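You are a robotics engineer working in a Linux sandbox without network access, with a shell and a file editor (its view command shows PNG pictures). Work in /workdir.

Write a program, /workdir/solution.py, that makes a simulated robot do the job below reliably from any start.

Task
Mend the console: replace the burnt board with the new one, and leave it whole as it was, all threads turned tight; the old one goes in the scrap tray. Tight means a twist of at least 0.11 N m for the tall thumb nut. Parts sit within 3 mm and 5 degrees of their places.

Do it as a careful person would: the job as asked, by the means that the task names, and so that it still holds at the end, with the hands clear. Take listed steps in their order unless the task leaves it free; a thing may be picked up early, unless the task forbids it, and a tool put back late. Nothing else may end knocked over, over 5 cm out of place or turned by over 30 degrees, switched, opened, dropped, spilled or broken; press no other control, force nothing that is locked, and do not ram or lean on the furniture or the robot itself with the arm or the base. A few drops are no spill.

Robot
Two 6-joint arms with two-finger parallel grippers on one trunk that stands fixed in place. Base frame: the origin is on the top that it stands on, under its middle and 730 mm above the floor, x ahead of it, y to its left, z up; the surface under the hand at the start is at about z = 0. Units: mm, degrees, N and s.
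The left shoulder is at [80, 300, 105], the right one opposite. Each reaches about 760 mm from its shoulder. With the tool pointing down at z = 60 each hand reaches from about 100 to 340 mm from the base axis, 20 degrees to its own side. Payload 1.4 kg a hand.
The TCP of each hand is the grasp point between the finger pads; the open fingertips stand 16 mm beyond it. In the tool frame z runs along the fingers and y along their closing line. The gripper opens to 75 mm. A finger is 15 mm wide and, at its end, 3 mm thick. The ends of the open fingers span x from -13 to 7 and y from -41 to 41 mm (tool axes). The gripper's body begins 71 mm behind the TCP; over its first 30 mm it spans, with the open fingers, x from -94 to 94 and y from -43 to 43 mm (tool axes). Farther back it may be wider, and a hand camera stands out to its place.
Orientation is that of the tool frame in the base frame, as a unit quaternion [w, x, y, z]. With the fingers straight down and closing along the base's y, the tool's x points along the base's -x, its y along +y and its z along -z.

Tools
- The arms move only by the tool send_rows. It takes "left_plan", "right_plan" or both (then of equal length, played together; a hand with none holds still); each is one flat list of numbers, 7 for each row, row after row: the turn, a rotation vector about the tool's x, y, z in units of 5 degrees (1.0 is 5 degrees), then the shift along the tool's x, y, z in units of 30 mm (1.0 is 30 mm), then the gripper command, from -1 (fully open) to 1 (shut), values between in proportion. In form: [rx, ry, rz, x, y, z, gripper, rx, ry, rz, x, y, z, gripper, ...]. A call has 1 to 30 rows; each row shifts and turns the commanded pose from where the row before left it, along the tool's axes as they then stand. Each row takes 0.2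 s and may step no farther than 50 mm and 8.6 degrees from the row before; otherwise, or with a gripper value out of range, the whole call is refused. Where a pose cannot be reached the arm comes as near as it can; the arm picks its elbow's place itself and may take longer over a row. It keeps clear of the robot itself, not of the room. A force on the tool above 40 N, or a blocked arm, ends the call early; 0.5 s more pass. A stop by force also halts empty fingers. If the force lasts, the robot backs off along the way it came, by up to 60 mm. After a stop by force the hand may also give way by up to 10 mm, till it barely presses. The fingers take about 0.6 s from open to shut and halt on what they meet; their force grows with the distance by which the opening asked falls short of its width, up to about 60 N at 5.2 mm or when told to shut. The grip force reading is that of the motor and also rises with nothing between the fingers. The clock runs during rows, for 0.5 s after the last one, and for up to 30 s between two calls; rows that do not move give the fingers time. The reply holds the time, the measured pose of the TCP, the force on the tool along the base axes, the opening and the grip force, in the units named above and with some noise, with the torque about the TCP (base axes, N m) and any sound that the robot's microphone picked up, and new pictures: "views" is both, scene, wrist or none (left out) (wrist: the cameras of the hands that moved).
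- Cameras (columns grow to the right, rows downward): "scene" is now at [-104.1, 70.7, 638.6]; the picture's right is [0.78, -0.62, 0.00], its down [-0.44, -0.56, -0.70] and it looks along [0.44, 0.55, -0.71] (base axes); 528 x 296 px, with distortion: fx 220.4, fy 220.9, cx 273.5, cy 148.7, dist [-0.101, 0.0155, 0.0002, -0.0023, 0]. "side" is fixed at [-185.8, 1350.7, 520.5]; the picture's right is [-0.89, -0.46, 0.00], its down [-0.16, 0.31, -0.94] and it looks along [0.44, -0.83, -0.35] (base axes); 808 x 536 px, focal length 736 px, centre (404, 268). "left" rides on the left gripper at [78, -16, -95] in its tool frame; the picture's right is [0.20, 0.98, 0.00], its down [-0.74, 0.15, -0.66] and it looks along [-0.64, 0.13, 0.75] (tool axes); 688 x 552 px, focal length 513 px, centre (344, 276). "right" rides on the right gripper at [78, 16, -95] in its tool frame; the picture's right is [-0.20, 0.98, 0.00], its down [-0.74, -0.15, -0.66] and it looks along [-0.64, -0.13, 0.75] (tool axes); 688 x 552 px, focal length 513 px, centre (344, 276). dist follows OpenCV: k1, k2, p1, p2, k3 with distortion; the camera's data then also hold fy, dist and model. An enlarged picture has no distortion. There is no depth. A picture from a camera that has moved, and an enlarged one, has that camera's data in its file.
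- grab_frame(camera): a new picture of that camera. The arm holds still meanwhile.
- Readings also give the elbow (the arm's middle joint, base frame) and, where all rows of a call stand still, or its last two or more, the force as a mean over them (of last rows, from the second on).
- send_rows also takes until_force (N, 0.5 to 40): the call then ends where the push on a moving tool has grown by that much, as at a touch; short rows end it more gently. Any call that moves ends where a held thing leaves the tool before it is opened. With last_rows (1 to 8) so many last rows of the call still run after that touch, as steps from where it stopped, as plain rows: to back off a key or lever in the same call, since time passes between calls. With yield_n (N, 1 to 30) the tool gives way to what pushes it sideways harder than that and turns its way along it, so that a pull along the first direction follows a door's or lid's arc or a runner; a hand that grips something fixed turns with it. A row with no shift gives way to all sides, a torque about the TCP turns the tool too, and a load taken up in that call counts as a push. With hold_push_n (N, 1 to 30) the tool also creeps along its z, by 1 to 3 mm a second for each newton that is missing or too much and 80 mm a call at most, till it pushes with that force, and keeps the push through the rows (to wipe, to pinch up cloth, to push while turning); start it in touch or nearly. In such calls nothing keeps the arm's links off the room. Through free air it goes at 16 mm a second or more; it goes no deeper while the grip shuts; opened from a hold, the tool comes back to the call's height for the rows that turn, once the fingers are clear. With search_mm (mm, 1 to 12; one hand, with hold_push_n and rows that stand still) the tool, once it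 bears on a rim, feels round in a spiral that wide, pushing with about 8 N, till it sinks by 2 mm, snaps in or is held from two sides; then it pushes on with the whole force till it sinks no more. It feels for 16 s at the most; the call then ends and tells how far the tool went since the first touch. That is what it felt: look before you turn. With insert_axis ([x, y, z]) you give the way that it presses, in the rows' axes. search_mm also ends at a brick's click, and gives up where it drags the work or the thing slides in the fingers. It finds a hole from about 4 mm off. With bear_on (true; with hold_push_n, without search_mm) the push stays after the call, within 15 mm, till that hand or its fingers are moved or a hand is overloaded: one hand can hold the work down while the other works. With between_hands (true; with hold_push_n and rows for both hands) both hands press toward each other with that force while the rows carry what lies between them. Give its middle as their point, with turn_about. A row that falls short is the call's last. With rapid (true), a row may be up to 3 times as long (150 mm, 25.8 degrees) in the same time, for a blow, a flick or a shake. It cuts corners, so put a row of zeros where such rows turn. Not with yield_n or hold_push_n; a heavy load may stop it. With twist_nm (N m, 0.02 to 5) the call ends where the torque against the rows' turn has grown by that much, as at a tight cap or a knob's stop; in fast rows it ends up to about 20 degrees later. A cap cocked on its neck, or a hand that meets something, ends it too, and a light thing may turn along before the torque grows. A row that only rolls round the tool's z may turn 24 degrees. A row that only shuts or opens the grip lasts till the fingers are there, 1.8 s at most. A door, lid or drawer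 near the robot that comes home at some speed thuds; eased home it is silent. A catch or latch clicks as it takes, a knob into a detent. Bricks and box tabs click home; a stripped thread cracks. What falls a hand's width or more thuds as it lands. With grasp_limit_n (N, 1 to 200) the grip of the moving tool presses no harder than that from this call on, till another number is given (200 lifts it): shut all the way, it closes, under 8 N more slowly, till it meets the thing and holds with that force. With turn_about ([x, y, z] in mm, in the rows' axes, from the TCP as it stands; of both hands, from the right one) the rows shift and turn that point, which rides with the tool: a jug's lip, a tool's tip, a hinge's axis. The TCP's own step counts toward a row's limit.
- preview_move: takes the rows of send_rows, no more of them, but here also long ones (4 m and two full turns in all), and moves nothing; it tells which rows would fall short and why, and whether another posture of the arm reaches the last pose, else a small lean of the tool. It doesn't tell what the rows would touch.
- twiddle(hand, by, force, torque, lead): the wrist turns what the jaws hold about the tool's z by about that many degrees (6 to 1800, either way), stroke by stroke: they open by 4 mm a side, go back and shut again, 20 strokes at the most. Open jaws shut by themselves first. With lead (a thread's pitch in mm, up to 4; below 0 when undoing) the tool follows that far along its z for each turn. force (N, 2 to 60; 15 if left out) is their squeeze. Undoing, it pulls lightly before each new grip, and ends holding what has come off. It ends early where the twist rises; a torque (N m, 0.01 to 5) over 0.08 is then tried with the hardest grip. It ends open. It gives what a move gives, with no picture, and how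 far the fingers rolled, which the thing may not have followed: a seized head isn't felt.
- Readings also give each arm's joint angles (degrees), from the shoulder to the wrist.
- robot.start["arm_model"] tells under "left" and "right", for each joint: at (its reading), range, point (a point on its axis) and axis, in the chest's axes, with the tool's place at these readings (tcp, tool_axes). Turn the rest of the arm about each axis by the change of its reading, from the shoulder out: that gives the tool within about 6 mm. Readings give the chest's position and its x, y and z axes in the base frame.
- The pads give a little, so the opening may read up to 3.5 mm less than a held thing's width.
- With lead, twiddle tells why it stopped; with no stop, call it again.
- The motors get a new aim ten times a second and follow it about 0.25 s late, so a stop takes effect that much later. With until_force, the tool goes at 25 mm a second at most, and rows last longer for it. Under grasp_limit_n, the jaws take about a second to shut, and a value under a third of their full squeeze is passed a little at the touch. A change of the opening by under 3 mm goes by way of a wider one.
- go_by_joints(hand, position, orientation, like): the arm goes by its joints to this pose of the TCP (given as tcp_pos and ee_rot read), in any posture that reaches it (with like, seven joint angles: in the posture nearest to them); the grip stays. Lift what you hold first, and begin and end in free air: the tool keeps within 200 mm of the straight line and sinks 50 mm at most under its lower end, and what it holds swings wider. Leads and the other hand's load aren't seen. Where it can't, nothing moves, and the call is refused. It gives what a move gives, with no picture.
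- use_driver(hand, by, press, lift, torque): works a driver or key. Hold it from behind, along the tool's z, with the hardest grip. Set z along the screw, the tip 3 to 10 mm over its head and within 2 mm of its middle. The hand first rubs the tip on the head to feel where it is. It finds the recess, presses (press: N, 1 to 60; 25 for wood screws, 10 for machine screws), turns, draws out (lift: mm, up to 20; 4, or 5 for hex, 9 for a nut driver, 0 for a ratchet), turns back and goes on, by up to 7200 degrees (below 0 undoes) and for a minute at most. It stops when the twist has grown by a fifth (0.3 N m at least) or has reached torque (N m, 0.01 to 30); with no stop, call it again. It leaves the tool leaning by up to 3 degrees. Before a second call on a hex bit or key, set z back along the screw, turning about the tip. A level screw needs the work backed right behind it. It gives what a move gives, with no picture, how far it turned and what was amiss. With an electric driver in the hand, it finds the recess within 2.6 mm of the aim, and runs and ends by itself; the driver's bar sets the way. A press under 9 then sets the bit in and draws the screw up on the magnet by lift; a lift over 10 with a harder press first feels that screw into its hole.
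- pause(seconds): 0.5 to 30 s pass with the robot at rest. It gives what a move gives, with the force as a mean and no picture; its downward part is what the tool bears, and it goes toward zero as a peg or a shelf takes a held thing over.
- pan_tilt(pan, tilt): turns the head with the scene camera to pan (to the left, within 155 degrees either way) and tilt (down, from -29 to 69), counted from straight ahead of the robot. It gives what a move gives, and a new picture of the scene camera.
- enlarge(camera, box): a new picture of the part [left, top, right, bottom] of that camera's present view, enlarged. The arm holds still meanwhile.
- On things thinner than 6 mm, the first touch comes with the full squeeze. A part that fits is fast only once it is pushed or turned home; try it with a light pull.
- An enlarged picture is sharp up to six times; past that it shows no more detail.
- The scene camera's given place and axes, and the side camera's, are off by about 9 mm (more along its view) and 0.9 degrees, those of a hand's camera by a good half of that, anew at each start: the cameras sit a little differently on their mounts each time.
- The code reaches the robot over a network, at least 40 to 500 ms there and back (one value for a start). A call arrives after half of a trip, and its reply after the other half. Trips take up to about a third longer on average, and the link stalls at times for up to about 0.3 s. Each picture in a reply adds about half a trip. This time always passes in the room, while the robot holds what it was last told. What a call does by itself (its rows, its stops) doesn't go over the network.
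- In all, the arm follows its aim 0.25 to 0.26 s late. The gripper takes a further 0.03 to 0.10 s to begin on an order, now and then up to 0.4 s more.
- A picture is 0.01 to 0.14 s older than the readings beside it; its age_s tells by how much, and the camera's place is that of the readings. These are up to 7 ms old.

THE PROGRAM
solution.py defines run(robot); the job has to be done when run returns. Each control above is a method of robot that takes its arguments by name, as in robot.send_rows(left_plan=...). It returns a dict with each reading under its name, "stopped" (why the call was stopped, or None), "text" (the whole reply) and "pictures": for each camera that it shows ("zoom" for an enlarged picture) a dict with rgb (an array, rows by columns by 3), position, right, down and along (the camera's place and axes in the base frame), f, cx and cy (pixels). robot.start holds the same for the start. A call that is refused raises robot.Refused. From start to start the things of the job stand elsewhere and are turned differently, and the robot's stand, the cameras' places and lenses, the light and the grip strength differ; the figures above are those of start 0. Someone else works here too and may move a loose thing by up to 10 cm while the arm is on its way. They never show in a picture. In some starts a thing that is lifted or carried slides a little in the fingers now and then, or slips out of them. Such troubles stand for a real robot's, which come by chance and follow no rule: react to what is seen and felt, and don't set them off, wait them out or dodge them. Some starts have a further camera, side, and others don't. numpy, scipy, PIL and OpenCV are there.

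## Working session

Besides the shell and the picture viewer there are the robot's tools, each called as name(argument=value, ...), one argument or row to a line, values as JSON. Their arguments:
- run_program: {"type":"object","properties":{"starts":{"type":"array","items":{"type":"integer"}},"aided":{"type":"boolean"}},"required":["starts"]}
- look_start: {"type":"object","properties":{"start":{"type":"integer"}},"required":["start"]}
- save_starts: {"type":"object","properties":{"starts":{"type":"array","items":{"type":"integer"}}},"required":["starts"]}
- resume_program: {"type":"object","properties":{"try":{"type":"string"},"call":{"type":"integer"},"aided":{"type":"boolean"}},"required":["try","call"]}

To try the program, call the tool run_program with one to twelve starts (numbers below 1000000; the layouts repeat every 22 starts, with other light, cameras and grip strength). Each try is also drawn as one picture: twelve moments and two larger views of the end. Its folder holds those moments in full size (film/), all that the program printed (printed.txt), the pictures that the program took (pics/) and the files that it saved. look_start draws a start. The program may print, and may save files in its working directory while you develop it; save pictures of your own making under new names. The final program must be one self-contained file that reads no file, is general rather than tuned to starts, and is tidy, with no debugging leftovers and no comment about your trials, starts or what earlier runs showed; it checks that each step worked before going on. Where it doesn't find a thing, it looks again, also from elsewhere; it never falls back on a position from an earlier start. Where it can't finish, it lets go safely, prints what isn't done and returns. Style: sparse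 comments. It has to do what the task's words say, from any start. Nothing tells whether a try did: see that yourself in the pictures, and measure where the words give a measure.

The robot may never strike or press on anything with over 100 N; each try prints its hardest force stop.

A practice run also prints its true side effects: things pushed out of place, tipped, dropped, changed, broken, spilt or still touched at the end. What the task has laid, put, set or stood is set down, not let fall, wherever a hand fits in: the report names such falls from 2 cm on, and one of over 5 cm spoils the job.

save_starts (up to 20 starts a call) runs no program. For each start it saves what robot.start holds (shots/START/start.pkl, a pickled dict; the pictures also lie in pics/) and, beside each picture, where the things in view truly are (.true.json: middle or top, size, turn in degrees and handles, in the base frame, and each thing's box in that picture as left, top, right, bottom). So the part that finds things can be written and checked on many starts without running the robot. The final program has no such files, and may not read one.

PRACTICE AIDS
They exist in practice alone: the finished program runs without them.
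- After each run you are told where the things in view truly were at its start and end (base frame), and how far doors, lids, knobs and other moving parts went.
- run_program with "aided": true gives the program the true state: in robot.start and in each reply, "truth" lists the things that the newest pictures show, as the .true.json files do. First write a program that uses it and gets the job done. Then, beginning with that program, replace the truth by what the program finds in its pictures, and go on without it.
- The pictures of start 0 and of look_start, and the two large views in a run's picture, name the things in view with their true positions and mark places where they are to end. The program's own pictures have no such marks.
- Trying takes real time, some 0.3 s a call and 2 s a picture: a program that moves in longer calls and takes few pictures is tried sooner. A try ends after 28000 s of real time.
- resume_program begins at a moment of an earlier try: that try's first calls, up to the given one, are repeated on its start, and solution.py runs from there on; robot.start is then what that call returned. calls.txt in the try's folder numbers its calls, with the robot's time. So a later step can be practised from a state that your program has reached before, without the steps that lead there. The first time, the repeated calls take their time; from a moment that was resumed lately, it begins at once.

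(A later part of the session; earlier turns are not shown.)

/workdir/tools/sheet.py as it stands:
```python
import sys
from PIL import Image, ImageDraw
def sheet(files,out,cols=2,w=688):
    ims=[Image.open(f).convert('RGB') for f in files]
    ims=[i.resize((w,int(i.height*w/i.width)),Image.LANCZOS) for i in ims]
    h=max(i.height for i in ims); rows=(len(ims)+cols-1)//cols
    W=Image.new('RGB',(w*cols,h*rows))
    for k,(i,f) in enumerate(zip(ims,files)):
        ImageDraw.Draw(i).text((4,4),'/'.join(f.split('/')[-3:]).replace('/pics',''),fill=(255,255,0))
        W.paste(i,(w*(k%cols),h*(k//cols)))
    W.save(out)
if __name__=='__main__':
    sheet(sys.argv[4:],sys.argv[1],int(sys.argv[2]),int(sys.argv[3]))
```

```bash
cd /workdir; cat src/20_view.py; cat tools/hooks.py
```

```text
# Seeing

def camera_pose(picture):
    T = np.eye(4)
    T[:3, :3] = Rotation.from_matrix(np.c_[picture['right'], picture['down'], picture['along']]).as_matrix()
    T[:3, 3] = picture['position']
    return T


class View:
    """One picture, white-balanced on the mat, with the camera's pose in the base frame."""

    def __init__(self, picture, pose=None):
        self.rgb, self.f = picture['rgb'], picture['f']
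        self.centre = np.array([picture['cx'], picture['cy']]) - 0.5
        self.size = np.array(self.rgb.shape[1::-1])
        self.pose = camera_pose(picture) if pose is None else pose
        self.features = cv2.GaussianBlur(features(self.rgb), (0, 0), 0.9)
        self.hidden = np.zeros(self.rgb.shape[:2], bool)
        self.likeness = self.classify()
        self.ground = np.argmax([self.blurred(name, 25) for name in NAMES[:3]], 0).ravel()

    def classify(self):
        flat = self.features.reshape(-1, 3)
        mat = flat[(flat[:, 0] > 1.75) & (flat[:, 1] < -0.1) & (abs(flat[:, 2] - 0.03) < 0.12)]
        tint = np.median(mat, 0) - PALETTE[0] if len(mat) > 0.02 * len(flat) else np.array([0, 0.05, 0])
        flat = flat - (tint * [0, 1, 1]).astype(np.float32)
        cost = np.min([(shade ** 2).sum(1)[:, None] - 2 * shade @ flat.T for shade in SHADES], 0) + (flat ** 2).sum(1)
        return np.exp((0.75 * cost.min(0) - cost) / 0.025)

    def blurred(self, name, width):
        return cv2.blur(self.likeness[NAMES.index(name)].reshape(self.hidden.shape), (width, width))

    def hide(self, shape, pose, margin=4):
        cover = np.zeros(self.hidden.shape, np.uint8)
        for solid in shape.solids:
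            outline = np.clip(self.project(apply(pose, solid.corners)), -9000, 9000).astype(np.int32)
            cv2.fillConvexPoly(cover, cv2.convexHull(outline), 1)
        self.hidden = self.hidden | (cv2.dilate(cover, np.ones((2 * margin + 1,) * 2)) > 0)

    def project(self, points):
        return points[..., :2] / np.maximum(points[..., 2:], 1) * self.f + self.centre

    def rays(self, pixels):
        rays = np.c_[(pixels - self.centre) / self.f, np.ones(len(pixels))]
        return rays / norm(rays, axis=1)[:, None]

    def on_level(self, pixels, z):
        ways = self.rays(pixels) @ self.pose[:3, :3].T
        return self.pose[:3, 3] + ways * (z - self.pose[2, 3]) / np.minimum(ways[:, 2:], -0.01)

    def place(self, pixels):
        """Flat pixel numbers, and whether the picture shows the room there."""
        x, y = pixels[..., 0] + 0.5, pixels[..., 1] + 0.5
        inside = (x > 2) & (x < self.size[0] - 2) & (y > 2) & (y < self.size[1] - 2)
        number = (y.astype(int) * self.size[0] + x.astype(int)) * inside
        return number, inside & ~self.hidden.ravel()[number]

    def shows(self, pixels):
        return self.place(pixels)[1]


class Probes:
    """Points on and around the first placed shape, in its frame, with the colours expected there."""

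    def __init__(self, view, placed, most=40):
        shape, pose = placed[0]
        pixels = np.clip(view.project(apply(pose, shape.corners)), -60, view.size + 60)
        low, high = pixels.min(0), pixels.max(0)
        cell = max(np.sqrt(np.prod(high - low)) / 26, 0.7)
        xs, ys = (np.arange(a - 3.3 * cell, b + 3.3 * cell, cell) for a, b in zip(low, high))
        rays = view.rays(lattice(xs, ys))
        depth, _, colour, item, _ = cast(rays, placed)
        away, (i, j) = distance_transform_edt((item != 0).reshape(len(xs), -1), return_indices=True)
        depth = np.where(item < 0, depth[(i * len(ys) + j).ravel()], depth)
        index, weights = [], []
        for kind in np.unique(colour):
            group = np.flatnonzero((colour == kind) & (away.ravel() < 3.1))
            if len(group):
                index.append(group[np.linspace(0, len(group) - 1, min(most, len(group))).astype(int)])
                weights.append(np.full(len(index[-1]), len(group) ** 0.6 / len(index[-1])))
        index, weights = np.concatenate(index), np.concatenate(weights)
        self.view, self.weights = view, weights / weights.sum()
        self.points = apply(inv(pose), rays[index] * np.minimum(depth[index], 3000)[:, None])
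        self.around = colour[index] < 0
        self.colours = np.where(self.around, shape.solids[0].colour, colour[index])

    def score(self, points):
        """From 0 to 1 for each set of the points, given in the camera; unseen ones count as 0.4."""
        number, shown = self.view.place(self.view.project(points))
        like = self.view.likeness[self.colours, number]
        return np.where(shown, np.where(self.around, 1 - like, like), 0.4) @ self.weights


def along_with(placed, pose):
    change = pose @ inv(placed[0][1])
    return [(shape, change @ old) for shape, old in placed]


def sweep(view, placed, reach, turn, count=3):
    """The best few poses within reach (mm) and turn (degrees) of the given one, in its own plane."""
    shape, pose = placed[0]
    size = np.ptp(shape.corners[:, :2], axis=0).mean()
    step = size / 11
    shifts = lattice(*[np.arange(-(reach // step), reach // step + 1) * step] * 2, [0.0])
    middles = view.project(apply(pose, shifts))
    number, shown = view.place(middles)
    width = int(size * view.f / pose[2, 3]) + 1
    likely = view.blurred(NAMES[shape.solids[0].colour], width).ravel()[number] > 0.12
    shifts = shifts[np.where(shown, likely, ((middles > -width / 2) & (middles < view.size + width / 2)).all(1))]
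    if not len(shifts):
        return []
    yaws = np.arange(-(turn // 15), turn // 15 + (turn < 180)) * 15
    moves = (shifts @ pose[:3, :3].T)[:, None].astype(np.float32)
    scores = []
    for yaw in yaws:
        turned = pose @ at(yaw=yaw)
        probes = Probes(view, along_with(placed, turned), 16)
        scores.append(probes.score(apply(turned, probes.points).astype(np.float32) + moves))
    scores, found = np.array(scores), []
    for _ in range(count):
        i, j = np.unravel_index(scores.argmax(), scores.shape)
        if scores[i, j] > 0.42:
            found.append(pose @ at(*shifts[j], yaws[i]))
        scores[np.ix_(abs(wrap(yaws - yaws[i])) < 50, norm(shifts - shifts[j], axis=1) < 0.4 * size)] = 0
    return found


def fit_colours(view, placed, spread):
    """Improves the first shape's pose by sampling; spread says how far it may be off, along its own axes."""
    random, start = np.random.default_rng(0), placed[0][1]
    mean, variance = np.zeros(6), np.eye(6)
    for _ in range(2):
        probes = Probes(view, along_with(placed, start @ twist(mean * spread)))
        for _ in range(5):
            trials = random.multivariate_normal(mean, variance, 300)
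            moves = trials * spread
            points = probes.points @ Rotation.from_rotvec(-np.radians(moves[:, 3:])).as_matrix() + moves[:, None, :3]
            scores = probes.score(apply(start, points))
            best = np.argsort(0.004 * (trials ** 2).sum(1) - scores)[:30]
            mean, variance = trials[best].mean(0), 1.3 * np.cov(trials[best].T) + 0.1 * variance
    return start @ twist(mean * spread), scores[best].mean()


def visible_edges(view, placed):
    """The first shape's edge points that the view should show, each with the colour step across it."""
    shape, pose = placed[0]
    points = apply(pose, shape.points)
    pixels = view.project(points)
    ahead = view.project(points + 0.1 * shape.tangents @ pose[:3, :3].T) - pixels
    keep = np.flatnonzero(view.shows(pixels) & (norm(ahead, axis=1) > 1e-4))
    across = (ahead[keep] / norm(ahead[keep], axis=1)[:, None])[:, ::-1] * [1, -1]
    sides = np.r_[pixels[keep] + 1.5 * across, pixels[keep] - 1.5 * across]
    depth, normal, colour, item, owner = (a.reshape(2, len(keep), *a.shape[1:]) for a in cast(view.rays(sides), placed))
    colour = np.where(item < 0, view.ground[view.place(pixels[keep])[0]], colour)
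    beyond = depth - norm(points[keep], axis=1)
    own = ((item == 0) & (owner == shape.owners[keep]) & (abs(beyond) < 3)).any(0) & (beyond > -3).all(0)
    up = np.where(item < 0, 1, normal @ view.pose[2, :3])
    shaded = PALETTE[colour] + np.log(0.5 + 0.5 * np.clip(up, 0, 1))[..., None] * [0.45, 0, 0]
    crease = (colour[0] == colour[1]) & ((normal[0] * normal[1]).sum(1) < 0.5) & (colour[0] != NAMES.index('dark'))
    good = own & ((colour[0] != colour[1]) | crease)
    step = np.where(crease[:, None], 0, shaded[0] - shaded[1])
    return keep[good], across[good], step[good]


def find_edges(view, pixels, across, step, reach):
    """The three strongest fitting edges along each normal: offsets (px) and strengths."""
    offsets = np.arange(-reach - 2, reach + 3)
    line = (pixels[:, None] + offsets[:, None] * across[:, None]).astype(np.float32)
    profile = cv2.remap(view.features, line[..., 0], line[..., 1], cv2.INTER_LINEAR, borderMode=cv2.BORDER_REPLICATE)
    slope = profile[:, 2:] - profile[:, :-2]
    size = norm(step, axis=1)[:, None]
    coloured = np.einsum('nsc,nc->ns', slope, step) / np.maximum(size, 0.3) ** 2
    score = np.where(size > 0, coloured, abs(slope[..., 0]) / 0.4)
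    left, mid, right = score[:, :-2], score[:, 1:-1], score[:, 2:]
    peaks = np.where((mid > left) & (mid >= right) & (mid > 0.07) & view.shows(line[:, 2:-2]), mid, 0)
    best = np.argsort(-peaks, 1)[:, :3]
    fine = offsets[2:-2] + (left - right) / np.minimum(2 * (left - 2 * mid + right), -1e-6)
    return np.take_along_axis(fine, best, 1), np.minimum(np.take_along_axis(peaks, best, 1), 0.35) / 0.35


def pixel_jacobian(view, pose, points):
    """Pixels per mm and degree of a small motion in the points' own frame."""
    x, y, z = apply(pose, points).T
    lens = np.array([[z ** 0, 0 * z, -x / z], [0 * z, z ** 0, -y / z]]).transpose(2, 0, 1)
    shift = view.f / z[:, None, None] * lens @ pose[:3, :3]
    return np.concatenate([shift, np.radians(np.cross(points[:, None], shift))], 2)


def fit_edges(view, placed, spread, expected=None, reaches=(12, 6, 3)):
    """Sharpens the first shape's pose; gives it with the share of its edges that were met, in the worst direction."""
    shape, pose = placed[0]
    expected = pose if expected is None else expected
    stiffness = np.diag(1 / np.square(spread, dtype=float))
    for reach in reaches:
        index, across, step = visible_edges(view, along_with(placed, pose))
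        if len(index) < 12:
            return pose, 0.0
        points = shape.points[index]
        origin = view.project(apply(pose, points))
        offsets, strengths = find_edges(view, origin, across, step, reach)
        for scale in np.geomspace(0.6 * reach, max(0.8, 0.2 * reach), 6):
            misses = offsets - ((view.project(apply(pose, points)) - origin) * across).sum(1)[:, None]
            weights = strengths / (1 + (misses / scale) ** 2) ** 2
            pick = np.arange(len(index)), weights.argmax(1)
            miss, weight = misses[pick], weights[pick] * 0.3 / scale
            J = np.einsum('nk,nkj->nj', across, pixel_jacobian(view, pose, points))
            pull = J.T * weight @ miss - stiffness @ untwist(inv(expected) @ pose)
            pose = pose @ twist(np.linalg.solve(J.T * weight @ J + stiffness, pull))
    met = (abs(miss) < 1.3) & (strengths[pick] > 0)
    flat = J[:, :2] / (norm(J[:, :3], axis=1)[:, None] + 1e-6)
    shares = eigvalsh(flat[met].T @ flat[met], flat.T @ flat + np.eye(2))
    return pose, shares.min()


def locate(view, placed, spread, reach=0):
    """The first shape's pose near the given one, or within reach of it and turned any way; None if it isn't there."""
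    guess = placed[0][1]

    def starts():
        yield guess, guess
        rough = fit_colours(view, placed, spread)[0]
        yield rough, guess
        for far in sweep(view, placed, reach, 180) if reach else []:
            yield fit_colours(view, along_with(placed, far), spread)[0], far
        for way in np.radians(np.arange(0, 720, 45)):
            yield rough @ at(*spread[:2] * [np.cos(way), np.sin(way)] * (1 + way // 6.28)), guess

    best, best_share = None, 0.5
    for count, (start, expected) in enumerate(starts()):
        pose, share = fit_edges(view, along_with(placed, start), spread, expected)
        if share > best_share:
            probes = Probes(view, along_with(placed, pose))
            if probes.score(apply(pose, probes.points)) > 0.45:
                best, best_share = pose, share
        if count and best_share > 0.75:
            break
    return best, best_share


def locate_tray(view, guess):
    """The pose whose outline takes in most red and least else, even if little of it shows."""
    span = np.arange(-220, 221, 5.0)
    cells = lattice(span, span, [0.0])
    number, shown = view.place(view.project(apply(inv(view.pose), cells + guess[:3, 3] + [0, 0, 11])))
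    red = (shown * (2 * view.blurred('red', 5).ravel()[number] - 1)).reshape(len(span), -1)
    best, best_score = None, 70
    for turn in range(-90, 90, 6):
        outline = np.float64((abs(apply(at(yaw=-yaw_of(guess) - turn), cells)[:, :2]) < [66, 51]).all(1))
        scores = cv2.filter2D(red, -1, outline.reshape(red.shape), borderType=cv2.BORDER_CONSTANT).ravel()
        scores -= 0.15 * norm(cells, axis=1) + 0.15 * abs(turn)
        if scores.max() > best_score:
            best, best_score = inv(view.pose) @ at(*cells[scores.argmax()]) @ guess @ at(yaw=turn), scores.max()
    return best


def locate_fingers(view, fingers, nominal):
    """The tool's pose in its own camera, from a picture of the open fingers."""
    index, across, step = visible_edges(view, [(fingers, nominal)])
    light = cv2.GaussianBlur(view.features[..., 0], (0, 0), 2.5)
    slope = np.dstack([cv2.Sobel(light, -1, 1, 0), cv2.Sobel(light, -1, 0, 1)]) / 8
    shifts = lattice(np.arange(-12, 12.1, 0.8), np.arange(-12, 12.1, 0.8), np.arange(-21, 21.1, 1.5))
    pixels = view.project(apply(nominal, fingers.points[index]) + shifts[:, None])
    x, y = np.clip(pixels, 0, view.size - 1).round().astype(int).T
    scores = np.clip((slope[y, x] * (across * np.sign(step[:, :1]))[:, None]).sum(2), -0.005, 0.015).mean(0)
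    return fit_edges(view, [(fingers, at(*shifts[scores.argmax()]) @ nominal)], [5, 5, 5, 0.35, 0.35, 0.35], reaches=(10, 6, 3, 2))


# ---- dev hooks
import pickle, sys, os, traceback
np.set_printoptions(precision=1, suppress=True, linewidth=220)
CALLS=[0]; NOW=[0.0]; LOG=[]; SHOT=[0]
def say(*a): print(f'{NOW[0]:6.1f} c{CALLS[0]}',*a,file=open('log.txt','a'))
class Spy:
    def __init__(s,robot): s.__dict__['r']=robot
    def __getattr__(s,k):
        f=getattr(s.r,k)
        if k in('start','Refused'): return f
        def g(**kw):
            try: r=f(**kw)
            except Exception as e: say('EXC',k,e); raise
            CALLS[0]+=1; NOW[0]=r.get('t',NOW[0])
            if r.get('truth') and r.get('pictures'):
                say('      truth',*[f"{t['name'].split()[-1][:5]}{np.array(t['centre']).round(1).tolist()}{t.get('yaw',0):.0f}" for t in r['truth'] if 'centre' in t and t['name'].split()[-1] in('nut','base','board')])
            odd={a:v for a,v in r.items() if not(a.startswith(('left_','right_','chest','head','left joints','right joints','stopped in')) or a in('t','text','truth','pictures')) and v}
            if odd: say('  !',k,odd)
            return r
        return g
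def wrapm(cls,name,show):
    f=getattr(cls,name)
    def g(self,*a,**k):
        r=f(self,*a,**k); show(self,r,*a,**k); return r
    setattr(cls,name,g)
def P(T): return None if T is None else np.r_[T[:3,3],yaw_of(T)]
def TP(T): return np.r_[T[:3,3],yaw_of(T@DOWN),(T@DOWN)[:2,2]*57.3]
_follow=Arm.follow
def follow(self,path,**k):
    _follow(self,path,**k); e=gap_between(self.fk(path[-1]),self.reading)
    LOG.append(dict(t=NOW[0],call=CALLS[0],aim=self.aim.copy(),q=self.q.copy(),goal=path[-1],force=self.force,torque=self.torque,gap=self.gap,tool=self.tool,leads=self.leads.copy()))
    say('    mv',sys._getframe(1).f_code.co_name,len(path),TP(self.tool),'err',e,'F',self.force,'M',self.torque,'gap',self.gap)
Arm.follow=follow
wrapm(Arm,'grip',lambda s,r,*a,**k:say('   grip',a,s.gap,TP(s.tool)))
wrapm(Arm,'touch',lambda s,r,*a,**k:say('   touch',r))
wrapm(Arm,'home',lambda s,r:say(' mount',untwist(inv(twist(np.array(MOUNTS[s.hand])))@s.mount)))
def draw(view,placed,tag):
    im=(255*(view.rgb/255.)**.7).astype(np.uint8).copy(); shape,pose=placed[0]
    idx,ac,st=visible_edges(view,placed)
    if len(idx):
        px=view.project(apply(pose,shape.points[idx])); o,w=find_edges(view,px,ac,st,3); ok=((abs(o)<1.3)&(w>0)).any(1)
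        for p,k in zip(px,ok): cv2.circle(im,tuple(np.round(p*8).astype(int).tolist()),7,(0,255,0) if k else (255,0,255),-1,cv2.LINE_AA,3)
    cv2.putText(im,tag,(5,im.shape[0]-10),0,.7,(255,255,0),2); os.makedirs('fit',exist_ok=True)
    cv2.imwrite(f'fit/{SHOT[0]:03d}.jpg',im[:,:,::-1]); SHOT[0]+=1
JOB=[None]
def nm(shape): return next((t.name for t in JOB[0].things if t.shape is shape),'?')
_locate=locate
def locate(view,placed,spread,reach=0):
    pose,share=_locate(view,placed,spread,reach); n=nm(placed[0][0])
    say(f'  fit#{SHOT[0]}',n,'NONE' if pose is None else f'{share:.2f} {untwist(inv(placed[0][1])@pose)}')
    os.makedirs('fit',exist_ok=True)
    pickle.dump(dict(jpg=cv2.imencode('.png',view.rgb)[1],f=view.f,centre=view.centre,pose=view.pose,hidden=np.packbits(view.hidden),placed=[(nm(s),p) for s,p in placed],spread=spread,reach=reach,found=pose,share=share,call=CALLS[0]),open(f'fit/{SHOT[0]:03d}.pkl','wb'))
    draw(view,placed if pose is None else along_with(placed,pose),f'{SHOT[0]} c{CALLS[0]} {n} '+('NONE' if pose is None else f'{share:.2f}'))
    return pose,share
def _spot(s,r,view,thing):
    say('  spot',thing.name,P(r[0]),round(r[1],2))
wrapm(Bench,'spot_in',_spot)
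wrapm(Bench,'see',lambda s,r,arm,thing,*a,**k:say('  see',thing.name,P(thing.pose),None if r is None else round(r,1),'bend',arm.bend[:2]))
wrapm(Bench,'watch',lambda s,r,arm,*a:say('  WATCH off',s.off_seat(arm),'tip',apply(inv(s.seat_of(arm.held))@arm.tool@arm.in_hand,np.array([20.,0,0]))-[20,0,0],'inhand',untwist(arm.in_hand@arm.held.grasp(0))))
wrapm(Repair,'misfit',lambda s,r,arm,t:say('  MISFIT',t.name,r))
wrapm(Bench,'free_spot',lambda s,r,thing,*a:say(' spot for',thing.name,P(r)))
_steps=Repair.steps
def steps(self):
    JOB[0]=self; out=[]
    for k,(name,f) in enumerate(_steps(self)):
        def g(k=k,name=name,f=f):
            say('STEP',k,name); save(self,k)
            try: f()
            finally: pickle.dump(LOG,open('log.pkl','wb'))
        if FIRST<=k<=LAST: out.append((name,g))
    return out
Repair.steps=steps
def save(job,k):
    arms={a.hand:{x:(v.name if isinstance(v,Thing) else v) for x,v in a.__dict__.items() if x!='robot'} for a in (job.left,job.right)}
    th={t.name:{x:v for x,v in t.__dict__.items() if x in('pose','seated','spot','seat')} for t in job.things}
    rest={x:v for x,v in job.__dict__.items() if not isinstance(v,(Arm,Thing,Spy)) and x!='things'}
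    pickle.dump((arms,th,rest,CALLS[0],{x:job.robot.start[x] for x in job.robot.start if x!='truth'}),open(f'state{k}.pkl','wb'))
_run=run
def run(robot):
    spy=Spy(robot)
    if STATE:
        arms,th,rest,CALLS[0],st=pickle.load(open(STATE,'rb')); spy.__dict__['start']=st; _init=Repair.__init__
        def init(job,r):
            _init(job,r); job.__dict__.update(rest)
            for t in job.things: t.__dict__.update(th[t.name])
            for a in (job.left,job.right):
                a.__dict__.update(arms[a.hand]); a.held=next((t for t in job.things if t.name==a.held),None)
        Repair.__init__=init
    _run(spy); say('END')
```

```bash
cd /workdir; ls runs | tail -12; W=170 tools/lg 021_start12 45; echo ------; W=170 tools/lg 021_start103 40
```

```text
017_start5
018_start0
019_start0
020_start0
021_start101
021_start102
021_start103
021_start106
021_start109
021_start12
021_start20
021_start5
 326.4 c172 see console [300.6 217.8 4.4 -101.4] 5.9 bend [-0.3 -1.5]
 329.2 c173 mv go 3 [278.2 276.7 55.3 78.9 0.4 -0.1] err [-1.5 -0.4 -0.1 0.1 0.4 0.3] F [0. 0. 1.] M -0.03 gap 40.0
 330.3 c174 mv settle 1 [279.3 277. 52.8 78.8 0. 0. ] err [-0.4 -0.1 -2.6 -0. 0. 0.2] F [1.7 -0.3 0.5] M -0.01 gap 40.0
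 330.3 c175 fit#24 console 0.74 [0.6 0.5 -0.1 -0. -0.1 -0.1]
 330.3 c175 see console [300.9 217.2 4.3 -101.5] 0.8 bend [-0.2 -1.6]
 333.0 c176 mv go 3 [279.3 275.6 42.3 78.4 -0.3 0. ] err [-0.9 -0.9 1. -0. -0.3 -0.1] F [0.3 0.1 1.1] M 0.02 gap 40.0
 334.1 c177 mv settle 1 [283.7 276.2 42.2 78.4 -0.7 0. ] err [3.5 -0.3 0.9 -0. -0.7 -0.1] F [-1.9 0.3 0.3] M 0.0 gap 40.0
 335.2 c178 mv settle 1 [278. 276.3 40.9 78.4 0.4 0. ] err [-2.2 -0.2 -0.4 -0. 0.4 -0.1] F [1.7 0.7 -0.2] M 0.04 gap 40.0
 336.2 c179 mv settle 1 [279.9 277.3 41.1 78.6 0.1 -0.1] err [-0.3 0.8 -0.2 0.1 0.1 0. ] F [-0.5 0.5 -0.7] M -0.01 gap 40.0
 338.4 c180 grip (0, 40) 19.1 [281.8 277.5 42.3 78.7 -0.6 -0.2]
 339.5 c181 mv go 2 [281.4 277.6 49.4 78.7 -0.8 -0.4] err [-0.4 0.1 -0.9 0.1 -0.2 -0. ] F [-0.1 0.1 -2.3] M 0.0 gap 19.1
 341.2 c182 mv go 5 [282.8 277.6 71.4 78.8 -0.8 -0.1] err [1. 0.1 -0.9 -0.1 -0.2 0.1] F [0.5 -0.5 -1.9] M 0.0 gap 19.1
 344.9 c183 mv go 15 [274.4 348.3 135.7 13. -0. -0.3] err [-1. -0.4 0.7 0.3 -0. 0.2] F [-1.9 -1.3 -1.5] M 0.01 gap 19.1
 344.9 c184 see scrap tray [290.1 400.2 6. -91.4] 29.5 bend [-0.2 -1.6]
 346.8 c185 mv go 2 [257.8 326.7 135.3 7.3 0.1 0.1] err [-1.5 0.3 0.3 -0.1 0.1 -0.2] F [2.2 -0.2 1.5] M 0.01 gap 19.1
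 346.8 c186 see scrap tray [290.1 395.2 6. -91.4] 5.0 bend [-0.2 -1.6]
 349.6 c187 mv go 8 [295.5 402.6 57.3 22.5 1. 0.4] err [-8.5 -2.9 -0.5 -0.5 1.1 0. ] F [0.5 -0.7 0.4] M 0.02 gap 19.1
 349.6 c188 fit#25 burnt board 0.69 [0.4 0.1 -0.5 1.6 0.4 -0.1]
 351.9 c189 mv go 4 [307.9 406.3 40.3 22.9 0.1 -1.1] err [3.3 1.1 -1.1 -0.2 -0.7 0.3] F [-0.2 -0.2 2.2] M -0.01 gap 19.1
 353.4 c190 mv touch 1 [306.6 405.6 36.7 22.8 0.4 -1.4] err [2. 0.4 -0.6 0.1 -0.4 0.2] F [-0.7 0.3 0.6] M -0.04 gap 19.1
 354.9 c191 mv touch 1 [306.4 405.2 34. 22.4 0.7 -1.5] err [1.8 -0. -0.3 0.2 -0.1 -0.2] F [-0.2 0.4 1.2] M 0.01 gap 19.1
 356.4 c192 mv touch 1 [306. 405.7 33.5 22.6 0.7 -1.4] err [1.4 0.5 2.2 0.1 -0.2 0.1] F [0.7 0.2 4.4] M 0.03 gap 19.1
 357.9 c193 mv touch 1 [306.1 405.5 33.3 22.6 0.5 -1.3] err [1.5 0.3 5. -0. -0.3 0.1] F [1.4 0.9 7.2] M 0.05 gap 19.1
 357.9 c193 touch -0.08601501022332059
 360.3 c195 grip (36,) 36.2 [306.1 405.3 33.9 22.5 0.7 -1.4]
 361.8 c196 mv go 4 [307.9 405.8 62.3 22.5 0.5 -1.4] err [1.8 0.5 -1.6 0. -0.1 -0. ] F [-0.3 0.1 -0.6] M -0.02 gap 36.2
 361.8 c197 fit#26 burnt board 0.63 [-1.6 -0.5 -0.4 -0.6 0.2 0.7]
 361.8 c197 see burnt board [293. 396.6 9.5 -156.8] 1.8 bend [-0.2 -1.6]
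 361.8 c197 STEP 6 fit the new board
 363.7 c199 mount [4.5 0.6 -8.3 0.1 0.1 -0.2]
 363.7 c199 spot for new board [140. -80. 0. -90.]
 369.6 c200 mv go 17 [326.4 -96.8 66. 82.5 1.5 1. ] err [-8.2 -3.3 2. -1. 1.5 0.4] F [-0.4 0.2 0.3] M -0.05 gap 50.0
 369.6 c201 fit#27 new board NONE
 369.6 c201 see new board [336.5 -109.9 6. -97.9] None bend [0. 0.]
 375.5 c202 mv go 18 [-36.2 632.7 135.2 105.1 0.3 -0.7] err [-5.6 -5.4 0.2 0.1 0.1 0.1] F [0.4 -3.1 -1.6] M 0.0 gap 36.2
 379.0 c206 spot new board [336. -108.3 6. -95.3] 0.72
 380.9 c207 mv go 1 [333.2 -90.7 63.2 84.5 -0. -0.3] err [-0.1 1.2 -0.8 0.3 -0. -0.3] F [0.7 1.2 0.2] M 0.0 gap 50.0
 380.9 c208 fit#28 new board NONE
 380.9 c208 see new board [336. -108.3 6. -95.3] None bend [0. 0.]
 383.7 c209 mv go 1 [-32.1 634.2 134.6 104.8 0. -0.1] err [-1.5 -3.9 -0.4 -0.5 -0.2 -0.2] F [0.5 -3.5 -2.4] M -0.01 gap 36.2
 386.5 c213 spot new board [336.7 -108.4 6. -98. ] 0.69
 388.5 c214 mv go 1 [334.6 -92.1 63.1 82.5 0.2 -0. ] err [-0.2 -0.1 -0.9 0. 0.2 0.5] F [-2.2 -2.4 -0.3] M 0.02 gap 50.0
 388.5 c215 fit#29 new board NONE
 388.5 c215 see new board [336.7 -108.4 6. -98. ] None bend [0. 0.]
 388.5 c215 END
------
 363.6 c220 WATCH off [0.6 0.9 12. -0. 0.5 0.1] tip [0.6 1. 11.9] inhand [1.5 -0.3 -2.2 0.1 0.5 0.2]
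 366.1 c221 mv go 1 [393. 350.7 47.9 -84.2 -0.4 0.1] err [0.9 0.6 -1.4 0.4 -0.3 -0.1] F [2. 0.1 1.4] M 0.03 gap 19.2
 366.1 c222 fit#37 new board 0.64 [0.1 -0. -0.1 0. -0.1 -0. ]
 366.1 c222 fit#38 console 0.75 [-1.1 0.4 -0.1 0.3 -0.2 0.3]
 366.1 c222 see console [429. 302.2 2.5 -84.1] 1.3 bend [1.2 -4.7]
 366.1 c222 WATCH off [0.4 0.9 10.4 0.1 0.5 -0.3] tip [0.4 0.8 10.2] inhand [1.4 -0.3 -2.1 0.1 0.4 0.2]
 369.6 c223 mv go 4 [391.8 351.3 42.4 -84.2 0. 0.1] err [-0.2 0.1 0.4 0.3 0.1 -0.3] F [0.8 -0.1 1.2] M 0.01 gap 19.2
 369.6 c224 fit#39 new board 0.67 [0.1 0. -0.1 -0. -0. -0. ]
 369.6 c224 fit#40 console 0.71 [0. 0.1 -0.1 -0.3 0. 0. ]
 369.6 c224 see console [429.3 302.2 2.6 -84.1] 0.3 bend [1.1 -5. ]
 369.6 c224 WATCH off [-0.2 -0.5 4.7 0.2 0.3 -0.4] tip [-0.2 -0.6 4.6] inhand [1.4 -0.3 -1.9 0.1 0.3 0.2]
 373.4 c225 mv go 5 [391.5 351.5 39.1 -83.9 -0.4 0. ] err [-0.7 0.2 5.4 0.3 -0.3 -0.1] F [0.3 -1.4 6.3] M -0.05 gap 19.2
 373.4 c226 fit#41 new board 0.73 [0.1 -0. -0.1 -0.1 -0. -0.1]
 373.4 c226 fit#42 console 0.74 [-0.2 -0.1 -0.2 0.1 0. 0. ]
 373.4 c226 see console [429.1 302.4 2.4 -84. ] 0.3 bend [1.1 -4.9]
 373.4 c226 WATCH off [-0.1 -0.4 1.5 0.1 0.2 -0.2] tip [-0.1 -0.5 1.4] inhand [1.3 -0.3 -1.8 0.2 0.3 0.3]
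 377.0 c228 grip (36,) 36.0 [389.7 351. 39.5 -83.9 -0. 0.1]
 378.5 c229 mv go 4 [387.9 351. 68.5 -83.9 -0. 0.1] err [-1.8 0. -1. -0. 0. 0. ] F [-0.6 -1.1 -1.4] M -0.02 gap 36.0
 378.5 c230 fit#43 console 0.76 [-0.4 -0.1 0.7 0. 0.2 -0.1]
 378.5 c230 see console [428.9 302.5 3.2 -84.1] 0.2 bend [1. -4.9]
 378.5 c230 fit#44 new board 0.72 [-0.5 -0.5 2.2 0.3 0.5 -0.4]
 378.5 c230 MISFIT new board [-0.5 -0.5 2.2 0.3 0.5 -0.4]
 378.5 c230 STEP 7 start the nut
 383.6 c231 mv go 14 [116.8 118.4 68.9 -73.1 0.3 -0.7] err [-0.6 0.3 0.9 0.7 0.3 -0.7] F [0.5 -0.1 -0.1] M -0.01 gap 50.2
 383.6 c232 fit#45 thumb nut 0.64 [7. 4.7 0.9 -0. -0. -177.4]
 383.6 c232 see thumb nut [120.9 125.7 4.4 -146.2] 177.6 bend [1. -4.9]
 390.7 c233 mv go 25 [119.4 127.2 69.1 136.4 -25.5 0.6] err [-0.7 1.3 0.2 0.6 0. 0.5] F [0.1 0. 1.6] M 0.02 gap 50.2
 390.7 c234 fit#46 thumb nut NONE
 390.7 c234 see thumb nut [120.9 125.7 4.4 -146.2] None bend [1. -4.9]
 404.2 c236 mv go 54 [-37.9 634.2 141.3 104.9 1.9 -4.7] err [-7.3 -3.8 6.4 0.9 0.8 -0.1] F [-0.4 -2.9 -2.7] M -0.02 gap 50.2
 406.7 c240 spot thumb nut [287.2 307.9 6. -117.8] 0.77
 411.9 c241 mv go 20 [279. 305.1 68.5 132. 0.5 5.3] err [-8.2 -3. -2. -0.5 1.6 0.4] F [0.1 0. 1.2] M -0.04 gap 50.2
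 411.9 c242 fit#47 thumb nut NONE
 411.9 c242 see thumb nut [287.2 307.9 6. -117.8] None bend [1. -4.9]
 417.7 c243 mv go 20 [-37.6 638.5 136.1 105.4 1.9 -4.6] err [-7. 0.5 1.2 0.7 0.7 0.4] F [0.4 -4.1 -2.1] M 0.02 gap 50.2
 420.1 c247 spot thumb nut [251.3 307.7 6. -174. ] 0.69
 425.1 c248 mv go 19 [248.1 305.7 69.6 82.3 1. 0.4] err [-3.2 -2. -0.9 -0.3 1. -0. ] F [0. 0.6 0.5] M -0.06 gap 50.2
 425.1 c249 fit#48 thumb nut NONE
 425.1 c249 see thumb nut [251.3 307.7 6. -174. ] None bend [1. -4.9]
 425.1 c249 END
```

```bash
cd /workdir; export OMP_NUM_THREADS=1; python3 tools/sheet.py view/a.jpg 3 520 runs/021_start12/fit/027.jpg runs/021_start12/fit/029.jpg runs/021_start103/fit/044.jpg runs/021_start103/fit/045.jpg runs/021_start103/fit/046.jpg runs/021_start103/fit/047.jpg; W=170 tools/lg 021_start101 75 | head -75
```

```text
 916.7 c487 mv stroke 1 [384.9 295.1 49.5 -64.2 2.5 0.6] err [0.4 -0.3 0. -0.2 0.2 4.6] F [0.2 -0.5 -0. ] M 0.18 gap 18.0
 918.2 c488 mv stroke 1 [385.1 295.1 49.5 -64.7 2.6 0.7] err [0.6 -0.3 0. -0.3 0.3 4.5] F [1. -1.1 -0. ] M 0.19 gap 18.0
 919.7 c489 mv stroke 1 [385.1 295.1 49.6 -65.2 2.6 0.7] err [0.4 -0.3 0.1 -0.2 0.2 4.5] F [1.6 -1. -0.3] M 0.23 gap 18.0
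 921.3 c490 mv stroke 1 [385.1 295.1 49.6 -65.6 2.6 0.7] err [0.4 -0.3 0. -0.2 0.2 4.6] F [1.2 -1.3 -0.4] M 0.19 gap 18.0
 922.8 c491 mv stroke 1 [385.1 295.2 49.5 -66. 2.6 0.7] err [0.4 -0.2 -0.1 -0.2 0.2 4.6] F [0.6 -1.2 0.2] M 0.17 gap 18.0
 924.4 c492 mv stroke 1 [385.1 295.2 49.5 -66.4 2.8 0.7] err [0.3 -0.3 0. -0.2 0.4 4.6] F [0.9 -1.3 0.3] M 0.21 gap 18.0
 925.9 c493 mv stroke 1 [385.1 295.3 49.5 -67. 2.8 0.7] err [0.3 -0.2 0. -0.2 0.2 4.4] F [0.5 -1.3 -0.1] M 0.15 gap 18.0
 927.4 c494 mv stroke 1 [385.1 295.2 49.6 -67.4 3. 0.7] err [0.3 -0.4 0.1 -0.2 0.4 4.6] F [1.2 -1.4 0.1] M 0.2 gap 18.0
 929.0 c495 mv stroke 1 [385.1 295.2 49.6 -67.8 3. 0.7] err [0.3 -0.3 0. -0.2 0.2 4.6] F [1.4 -1.3 0.2] M 0.22 gap 18.0
 930.5 c496 mv stroke 1 [385.1 295.2 49.6 -68.2 3. 0.7] err [0.3 -0.3 0. -0.2 0.2 4.6] F [1. -1.3 0. ] M 0.15 gap 18.0
 932.0 c497 mv stroke 1 [385.1 295.2 49.6 -68.7 3. 0.7] err [0.3 -0.3 0. -0.2 0.2 4.6] F [1.4 -1.3 0. ] M 0.17 gap 18.0
 933.6 c498 mv stroke 1 [385.1 295.2 49.6 -69.1 3.2 0.7] err [0.3 -0.3 0. -0.2 0.4 4.6] F [1.4 -1.2 -0. ] M 0.18 gap 18.0
 935.1 c499 mv stroke 1 [385. 295.3 49.6 -69.5 3.2 0.7] err [0.2 -0.2 0. -0.2 0.2 4.6] F [0.4 -1.5 0.3] M 0.21 gap 18.0
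 936.7 c500 mv stroke 1 [385.1 295.4 49.6 -70.1 3.2 0.7] err [0.4 -0.2 0. -0.2 0.2 4.4] F [0.6 -1.2 -0.3] M 0.17 gap 18.0
 938.2 c501 mv stroke 1 [385.1 295.3 49.6 -70.5 3.3 0.8] err [0.3 -0.4 0. -0.3 0.3 4.6] F [0.8 -1.8 -0.2] M 0.24 gap 18.0
 939.8 c502 mv stroke 1 [385.1 295.4 49.6 -71. 3.4 0.7] err [0.3 -0.2 0. -0.1 0.3 4.4] F [0.6 -1.3 -0.1] M 0.22 gap 18.0
 942.2 c504 grip (34.2,) 34.0 [384.9 296.1 52.3 -68.4 3.2 0.8]
 943.8 c505 mv go 4 [388.9 294.8 85.5 -67. 2.8 0.8] err [4. -1.3 3.2 0.1 -0.3 1.4] F [-0.5 -0.3 -1.7] M -0.05 gap 34.0
 943.8 c505 STEP 9 close the shell
 947.5 c506 ! send_rows {'left hand out of reach, approached as far as the arm can': 'row 15 (row 15: joint 4 at its end (1 is at the shoulder); short by 24.0 mm and 2.0 
 947.5 c506 mv go 17 [248.2 -73.4 118.9 -29.5 -0.5 1.1] err [33.9 8.7 39.6 -1.2 -0.7 0.5] F [-2.6 5.5 -2.3] M 0.0 gap 75.0
 947.5 c507 fit#132 top shell 0.95 [-2.5 -0.7 -0.7 -0.7 0.4 -0.6]
 947.5 c507 see top shell [201.1 -101.4 2.9 -30.6] 1.9 bend [3. 2.]
 949.8 c508 ! send_rows {'left hand out of reach, approached as far as the arm can': 'row 1 (row 1: joint 4 at its end (1 is at the shoulder); short by 38.0 mm and 2.0 de
 949.8 c508 mv go 9 [251.1 -76.5 122. -28.6 -1.8 1.6] err [37.8 4.3 65.1 -1.7 -1.9 2.1] F [-1.1 0.1 0.4] M 0.0 gap 52.0
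 951.0 c509 mv settle 1 [250. -77. 121.6 -28.7 -1.7 1.5] err [36.7 3.8 64.7 -1.7 -1.8 2. ] F [1.1 -0.8 1.2] M 0.03 gap 52.0
 952.1 c510 mv settle 1 [246.7 -74. 115.6 -28.9 -0.8 0.3] err [33.4 6.8 58.7 -0.4 -1. 1.7] F [1.6 -1.6 0.7] M 0.0 gap 52.0
 953.3 c511 mv settle 1 [246.6 -74.7 114.2 -28.9 -0.9 0.4] err [33.3 6.1 57.3 -0.5 -1.1 1.8] F [0.8 -2.1 1.7] M -0.05 gap 52.0
 954.4 c512 mv settle 1 [246.8 -75.4 113.7 -28.9 -1. 0.5] err [33.5 5.4 56.8 -0.7 -1.1 1.8] F [1.2 -2.7 1.6] M -0.04 gap 52.0
 954.4 c513 fit#133 top shell 0.95 [1. -3.1 0.7 -0.3 -0.2 0.4]
 954.4 c513 see top shell [200.4 -104. 3.4 -30.2] 2.7 bend [3.2 2.3]
 956.2 c514 ! send_rows {'left hand out of reach, approached as far as the arm can': 'row 1 (row 1: joint 4 at its end (1 is at the shoulder); short by 22.0 mm and 1.0 de
 956.2 c514 mv go 20 [249.8 -76.7 121.7 -28.7 -1.5 1.3] err [37.3 6.6 78.3 -1.4 -1.7 1.6] F [-2. 2.6 -1.1] M -0.01 gap 52.0
 957.3 c515 mv settle 1 [250.2 -76.8 121.9 -28.7 -1.5 1.3] err [37.7 6.5 78.5 -1.4 -1.7 1.6] F [-1.1 1.7 -0.3] M 0.02 gap 52.0
 958.5 c516 mv settle 1 [250.3 -76.8 121.9 -28.7 -1.5 1.3] err [37.8 6.5 78.5 -1.4 -1.7 1.6] F [-0.8 1.1 -0.5] M -0.01 gap 52.0
 959.6 c517 mv settle 1 [250.3 -76.8 121.9 -28.7 -1.5 1.3] err [37.8 6.5 78.5 -1.4 -1.7 1.6] F [-0.5 0.9 -0.4] M -0.02 gap 52.0
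 961.1 c518 grip (0, 200) 0.0 [249.8 -76.8 121.8 -28.7 -1.4 1.3]
 962.7 c519 grip (51.5,) 51.2 [250.3 -77.5 122.2 -28.7 -1.5 1.5]
 963.6 c520 ! send_rows {'left hand out of reach, approached as far as the arm can': 'row 1 (row 1: joint 4 at its end (1 is at the shoulder); short by 29.0 mm and 1.0 de
 963.6 c520 mv go 5 [250. -76.7 122. -28.6 -1.4 1.4] err [-0.3 0.7 -35.1 5.2 2.6 -0.5] F [-2.5 3. -1.5] M 0.02 gap 51.2
 965.6 c521 mv go 5 [196.8 -53.4 43.4 -30.9 5.3 -9.6] err [-15.7 29.9 -35. 9.6 5.4 -1.8] F [1.7 -2.1 4.4] M -0.01 gap 75.0
 965.6 c522 fit#134 top shell 0.84 [-1.4 2.2 -0.9 0.3 -0.2 0.9]
 965.6 c522 see top shell [200. -101.5 2.6 -29.2] 2.7 bend [2.9 2.3]
 968.4 c523 mv go 5 [198.7 -55.9 39.7 -30.4 4.9 -6.2] err [-13.1 24.7 -16.9 6.1 5. -1.8] F [1. -3.1 10.7] M -0.06 gap 52.0
 969.5 c524 mv settle 1 [196.9 -56.8 40.2 -30.4 4.8 -6.1] err [-14.9 23.8 -16.4 6.1 4.8 -1.8] F [-1.1 2.6 7. ] M -0.08 gap 51.8
 970.6 c525 mv settle 1 [197. -56.8 40.3 -30.3 4.8 -6.2] err [-14.8 23.8 -16.3 6.2 4.8 -1.7] F [-1.6 3.3 4.3] M -0.04 gap 51.8
 971.8 c526 mv settle 1 [198.1 -57.5 40.6 -30.2 4.3 -6.2] err [-13.7 23.1 -16. 6.2 4.3 -1.6] F [-2.2 3.7 3.6] M -0.07 gap 52.0
 972.9 c527 mv settle 1 [200.4 -58.4 40.5 -30.2 3.7 -6.1] err [-11.4 22.2 -16.1 6. 3.7 -1.5] F [-2.2 3.7 3.9] M -0.06 gap 52.0
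 972.9 c528 fit#135 top shell 0.90 [3.7 4.2 -0.7 -0.2 -0.1 -1.4]
 972.9 c528 see top shell [205.3 -99.5 1.7 -30.6] 5.8 bend [2.9 2.5]
 975.9 c529 mv go 7 [204.4 -57.6 38.8 -31.8 3.6 -4.8] err [-13.1 21.3 -2.9 4.7 3.6 -1.6] F [-0.4 -2.6 13. ] M 0.08 gap 52.0
 977.0 c530 mv settle 1 [204.6 -57.7 39. -31.8 3.6 -4.7] err [-12.9 21.2 -2.7 4.6 3.6 -1.6] F [-3.8 2.7 7.9] M -0.03 gap 52.0
 978.1 c531 mv settle 1 [204.6 -57.9 39. -31.8 3.6 -4.9] err [-12.9 21. -2.7 4.9 3.6 -1.6] F [-5.1 4.3 6.9] M -0.02 gap 52.0
 979.3 c532 mv settle 1 [204.6 -57.9 39. -31.7 3.6 -4.9] err [-12.9 21. -2.7 4.9 3.7 -1.5] F [-4.1 4.6 6.9] M -0.02 gap 52.0
 980.6 c533 grip (0, 200) 31.5 [205.8 -61.5 38.7 -31.7 3.3 -4.1]
 981.9 c534 mv go 3 [205. -59.2 39.5 -31.8 3.8 -4.9] err [-0.8 2.3 -7.2 0.7 0.5 -0.1] F [-3.4 1.9 2.9] M 0.04 gap 31.5
 983.5 c535 mv go 4 [205.6 -59.4 40. -32.2 3.9 -5.3] err [-0.2 2.1 -14.7 1.1 0.6 -0.6] F [-0.8 2.1 1.4] M 0.1 gap 31.5
 985.4 c536 mv go 6 [206.5 -56.3 43. -32.4 3.5 -6.6] err [0.7 5.2 -19.7 2.4 0.3 -0.9] F [-2.4 3.3 -1.1] M 0.0 gap 31.5
 987.7 c537 mv go 8 [203. -49.3 48.9 -32.1 4.4 -8.9] err [-2.8 12.2 -21.8 4.7 1.2 -1. ] F [-1.8 4.4 -0.7] M -0.02 gap 31.5
 989.3 c538 mv go 4 [204.8 -47.1 42.9 -31.8 5. -8.5] err [-1. 14.4 -15.8 4.4 1.7 -0.7] F [3.2 -5.5 10.6] M -0.05 gap 31.5
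 990.9 c539 ! send_rows {'left hand out of reach, approached as far as the arm can': 'row 4 (row 4: joint 4 at its end (1 is at the shoulder); short by 9.0 mm and 0.0 deg
 990.9 c539 mv go 18 [205.7 -39.9 98.2 -31.7 3.9 -7.5] err [-144.4 -342.8 -36.6 2.8 3.9 56.9] F [0.5 0.1 -2.3] M 0.03 gap 31.5
 990.9 c540 fit#136 console NONE
 990.9 c540 see console [416.4 282. 9.5 -89.2] None bend [2.9 2.5]
 992.7 c541 ! send_rows {'left hand out of reach, approached as far as the arm can': 'row 1 (row 1: joint 4 at its end (1 is at the shoulder); short by 25.0 mm and 4.0 de
 999.2 c542 mv go 27 [211.8 505.2 177.7 48.5 6.3 -10.2] err [242.5 -133. 42.7 6.6 11. -55.2] F [1.7 0.9 1.3] M 0.03 gap 31.5
1000.6 c544 spot console [427.7 269.6 6. -93.5] 0.73
1003.9 c545 ! send_rows {'left hand out of reach, approached as far as the arm can': 'row 7 (row 7: joint 4 at its end (1 is at the shoulder); short by 24.0 mm and 5.0 de
1005.2 c546 mv go 25 [284.6 283.8 135.9 -1.2 1. -19. ] err [-78.6 -11.6 4.6 7.3 -14.1 91.4] F [-0.3 -0.8 -0.9] M 0.04 gap 31.5
1005.2 c547 fit#137 console NONE
1005.2 c547 see console [427.7 269.6 6. -93.5] None bend [2.9 2.5]
1010.0 c548 ! send_rows {'left hand out of reach, approached as far as the arm can': 'row 15 (row 15: joint 4, 6 at its end (1 is at the shoulder); short by 17.0 mm and 4
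1010.9 c549 mv go 19 [263.4 232.8 105.3 99.9 11.5 -15.4] err [294.1 -405.4 -29.7 8.7 12.9 -3.4] F [2.1 -1.8 -0.4] M -0.05 gap 31.5
1012.2 c551 spot console [88.1 229.3 6. -65.3] 0.45
1012.2 c551 EXC send_rows row 1 steps farther than a row can; nothing moved
```

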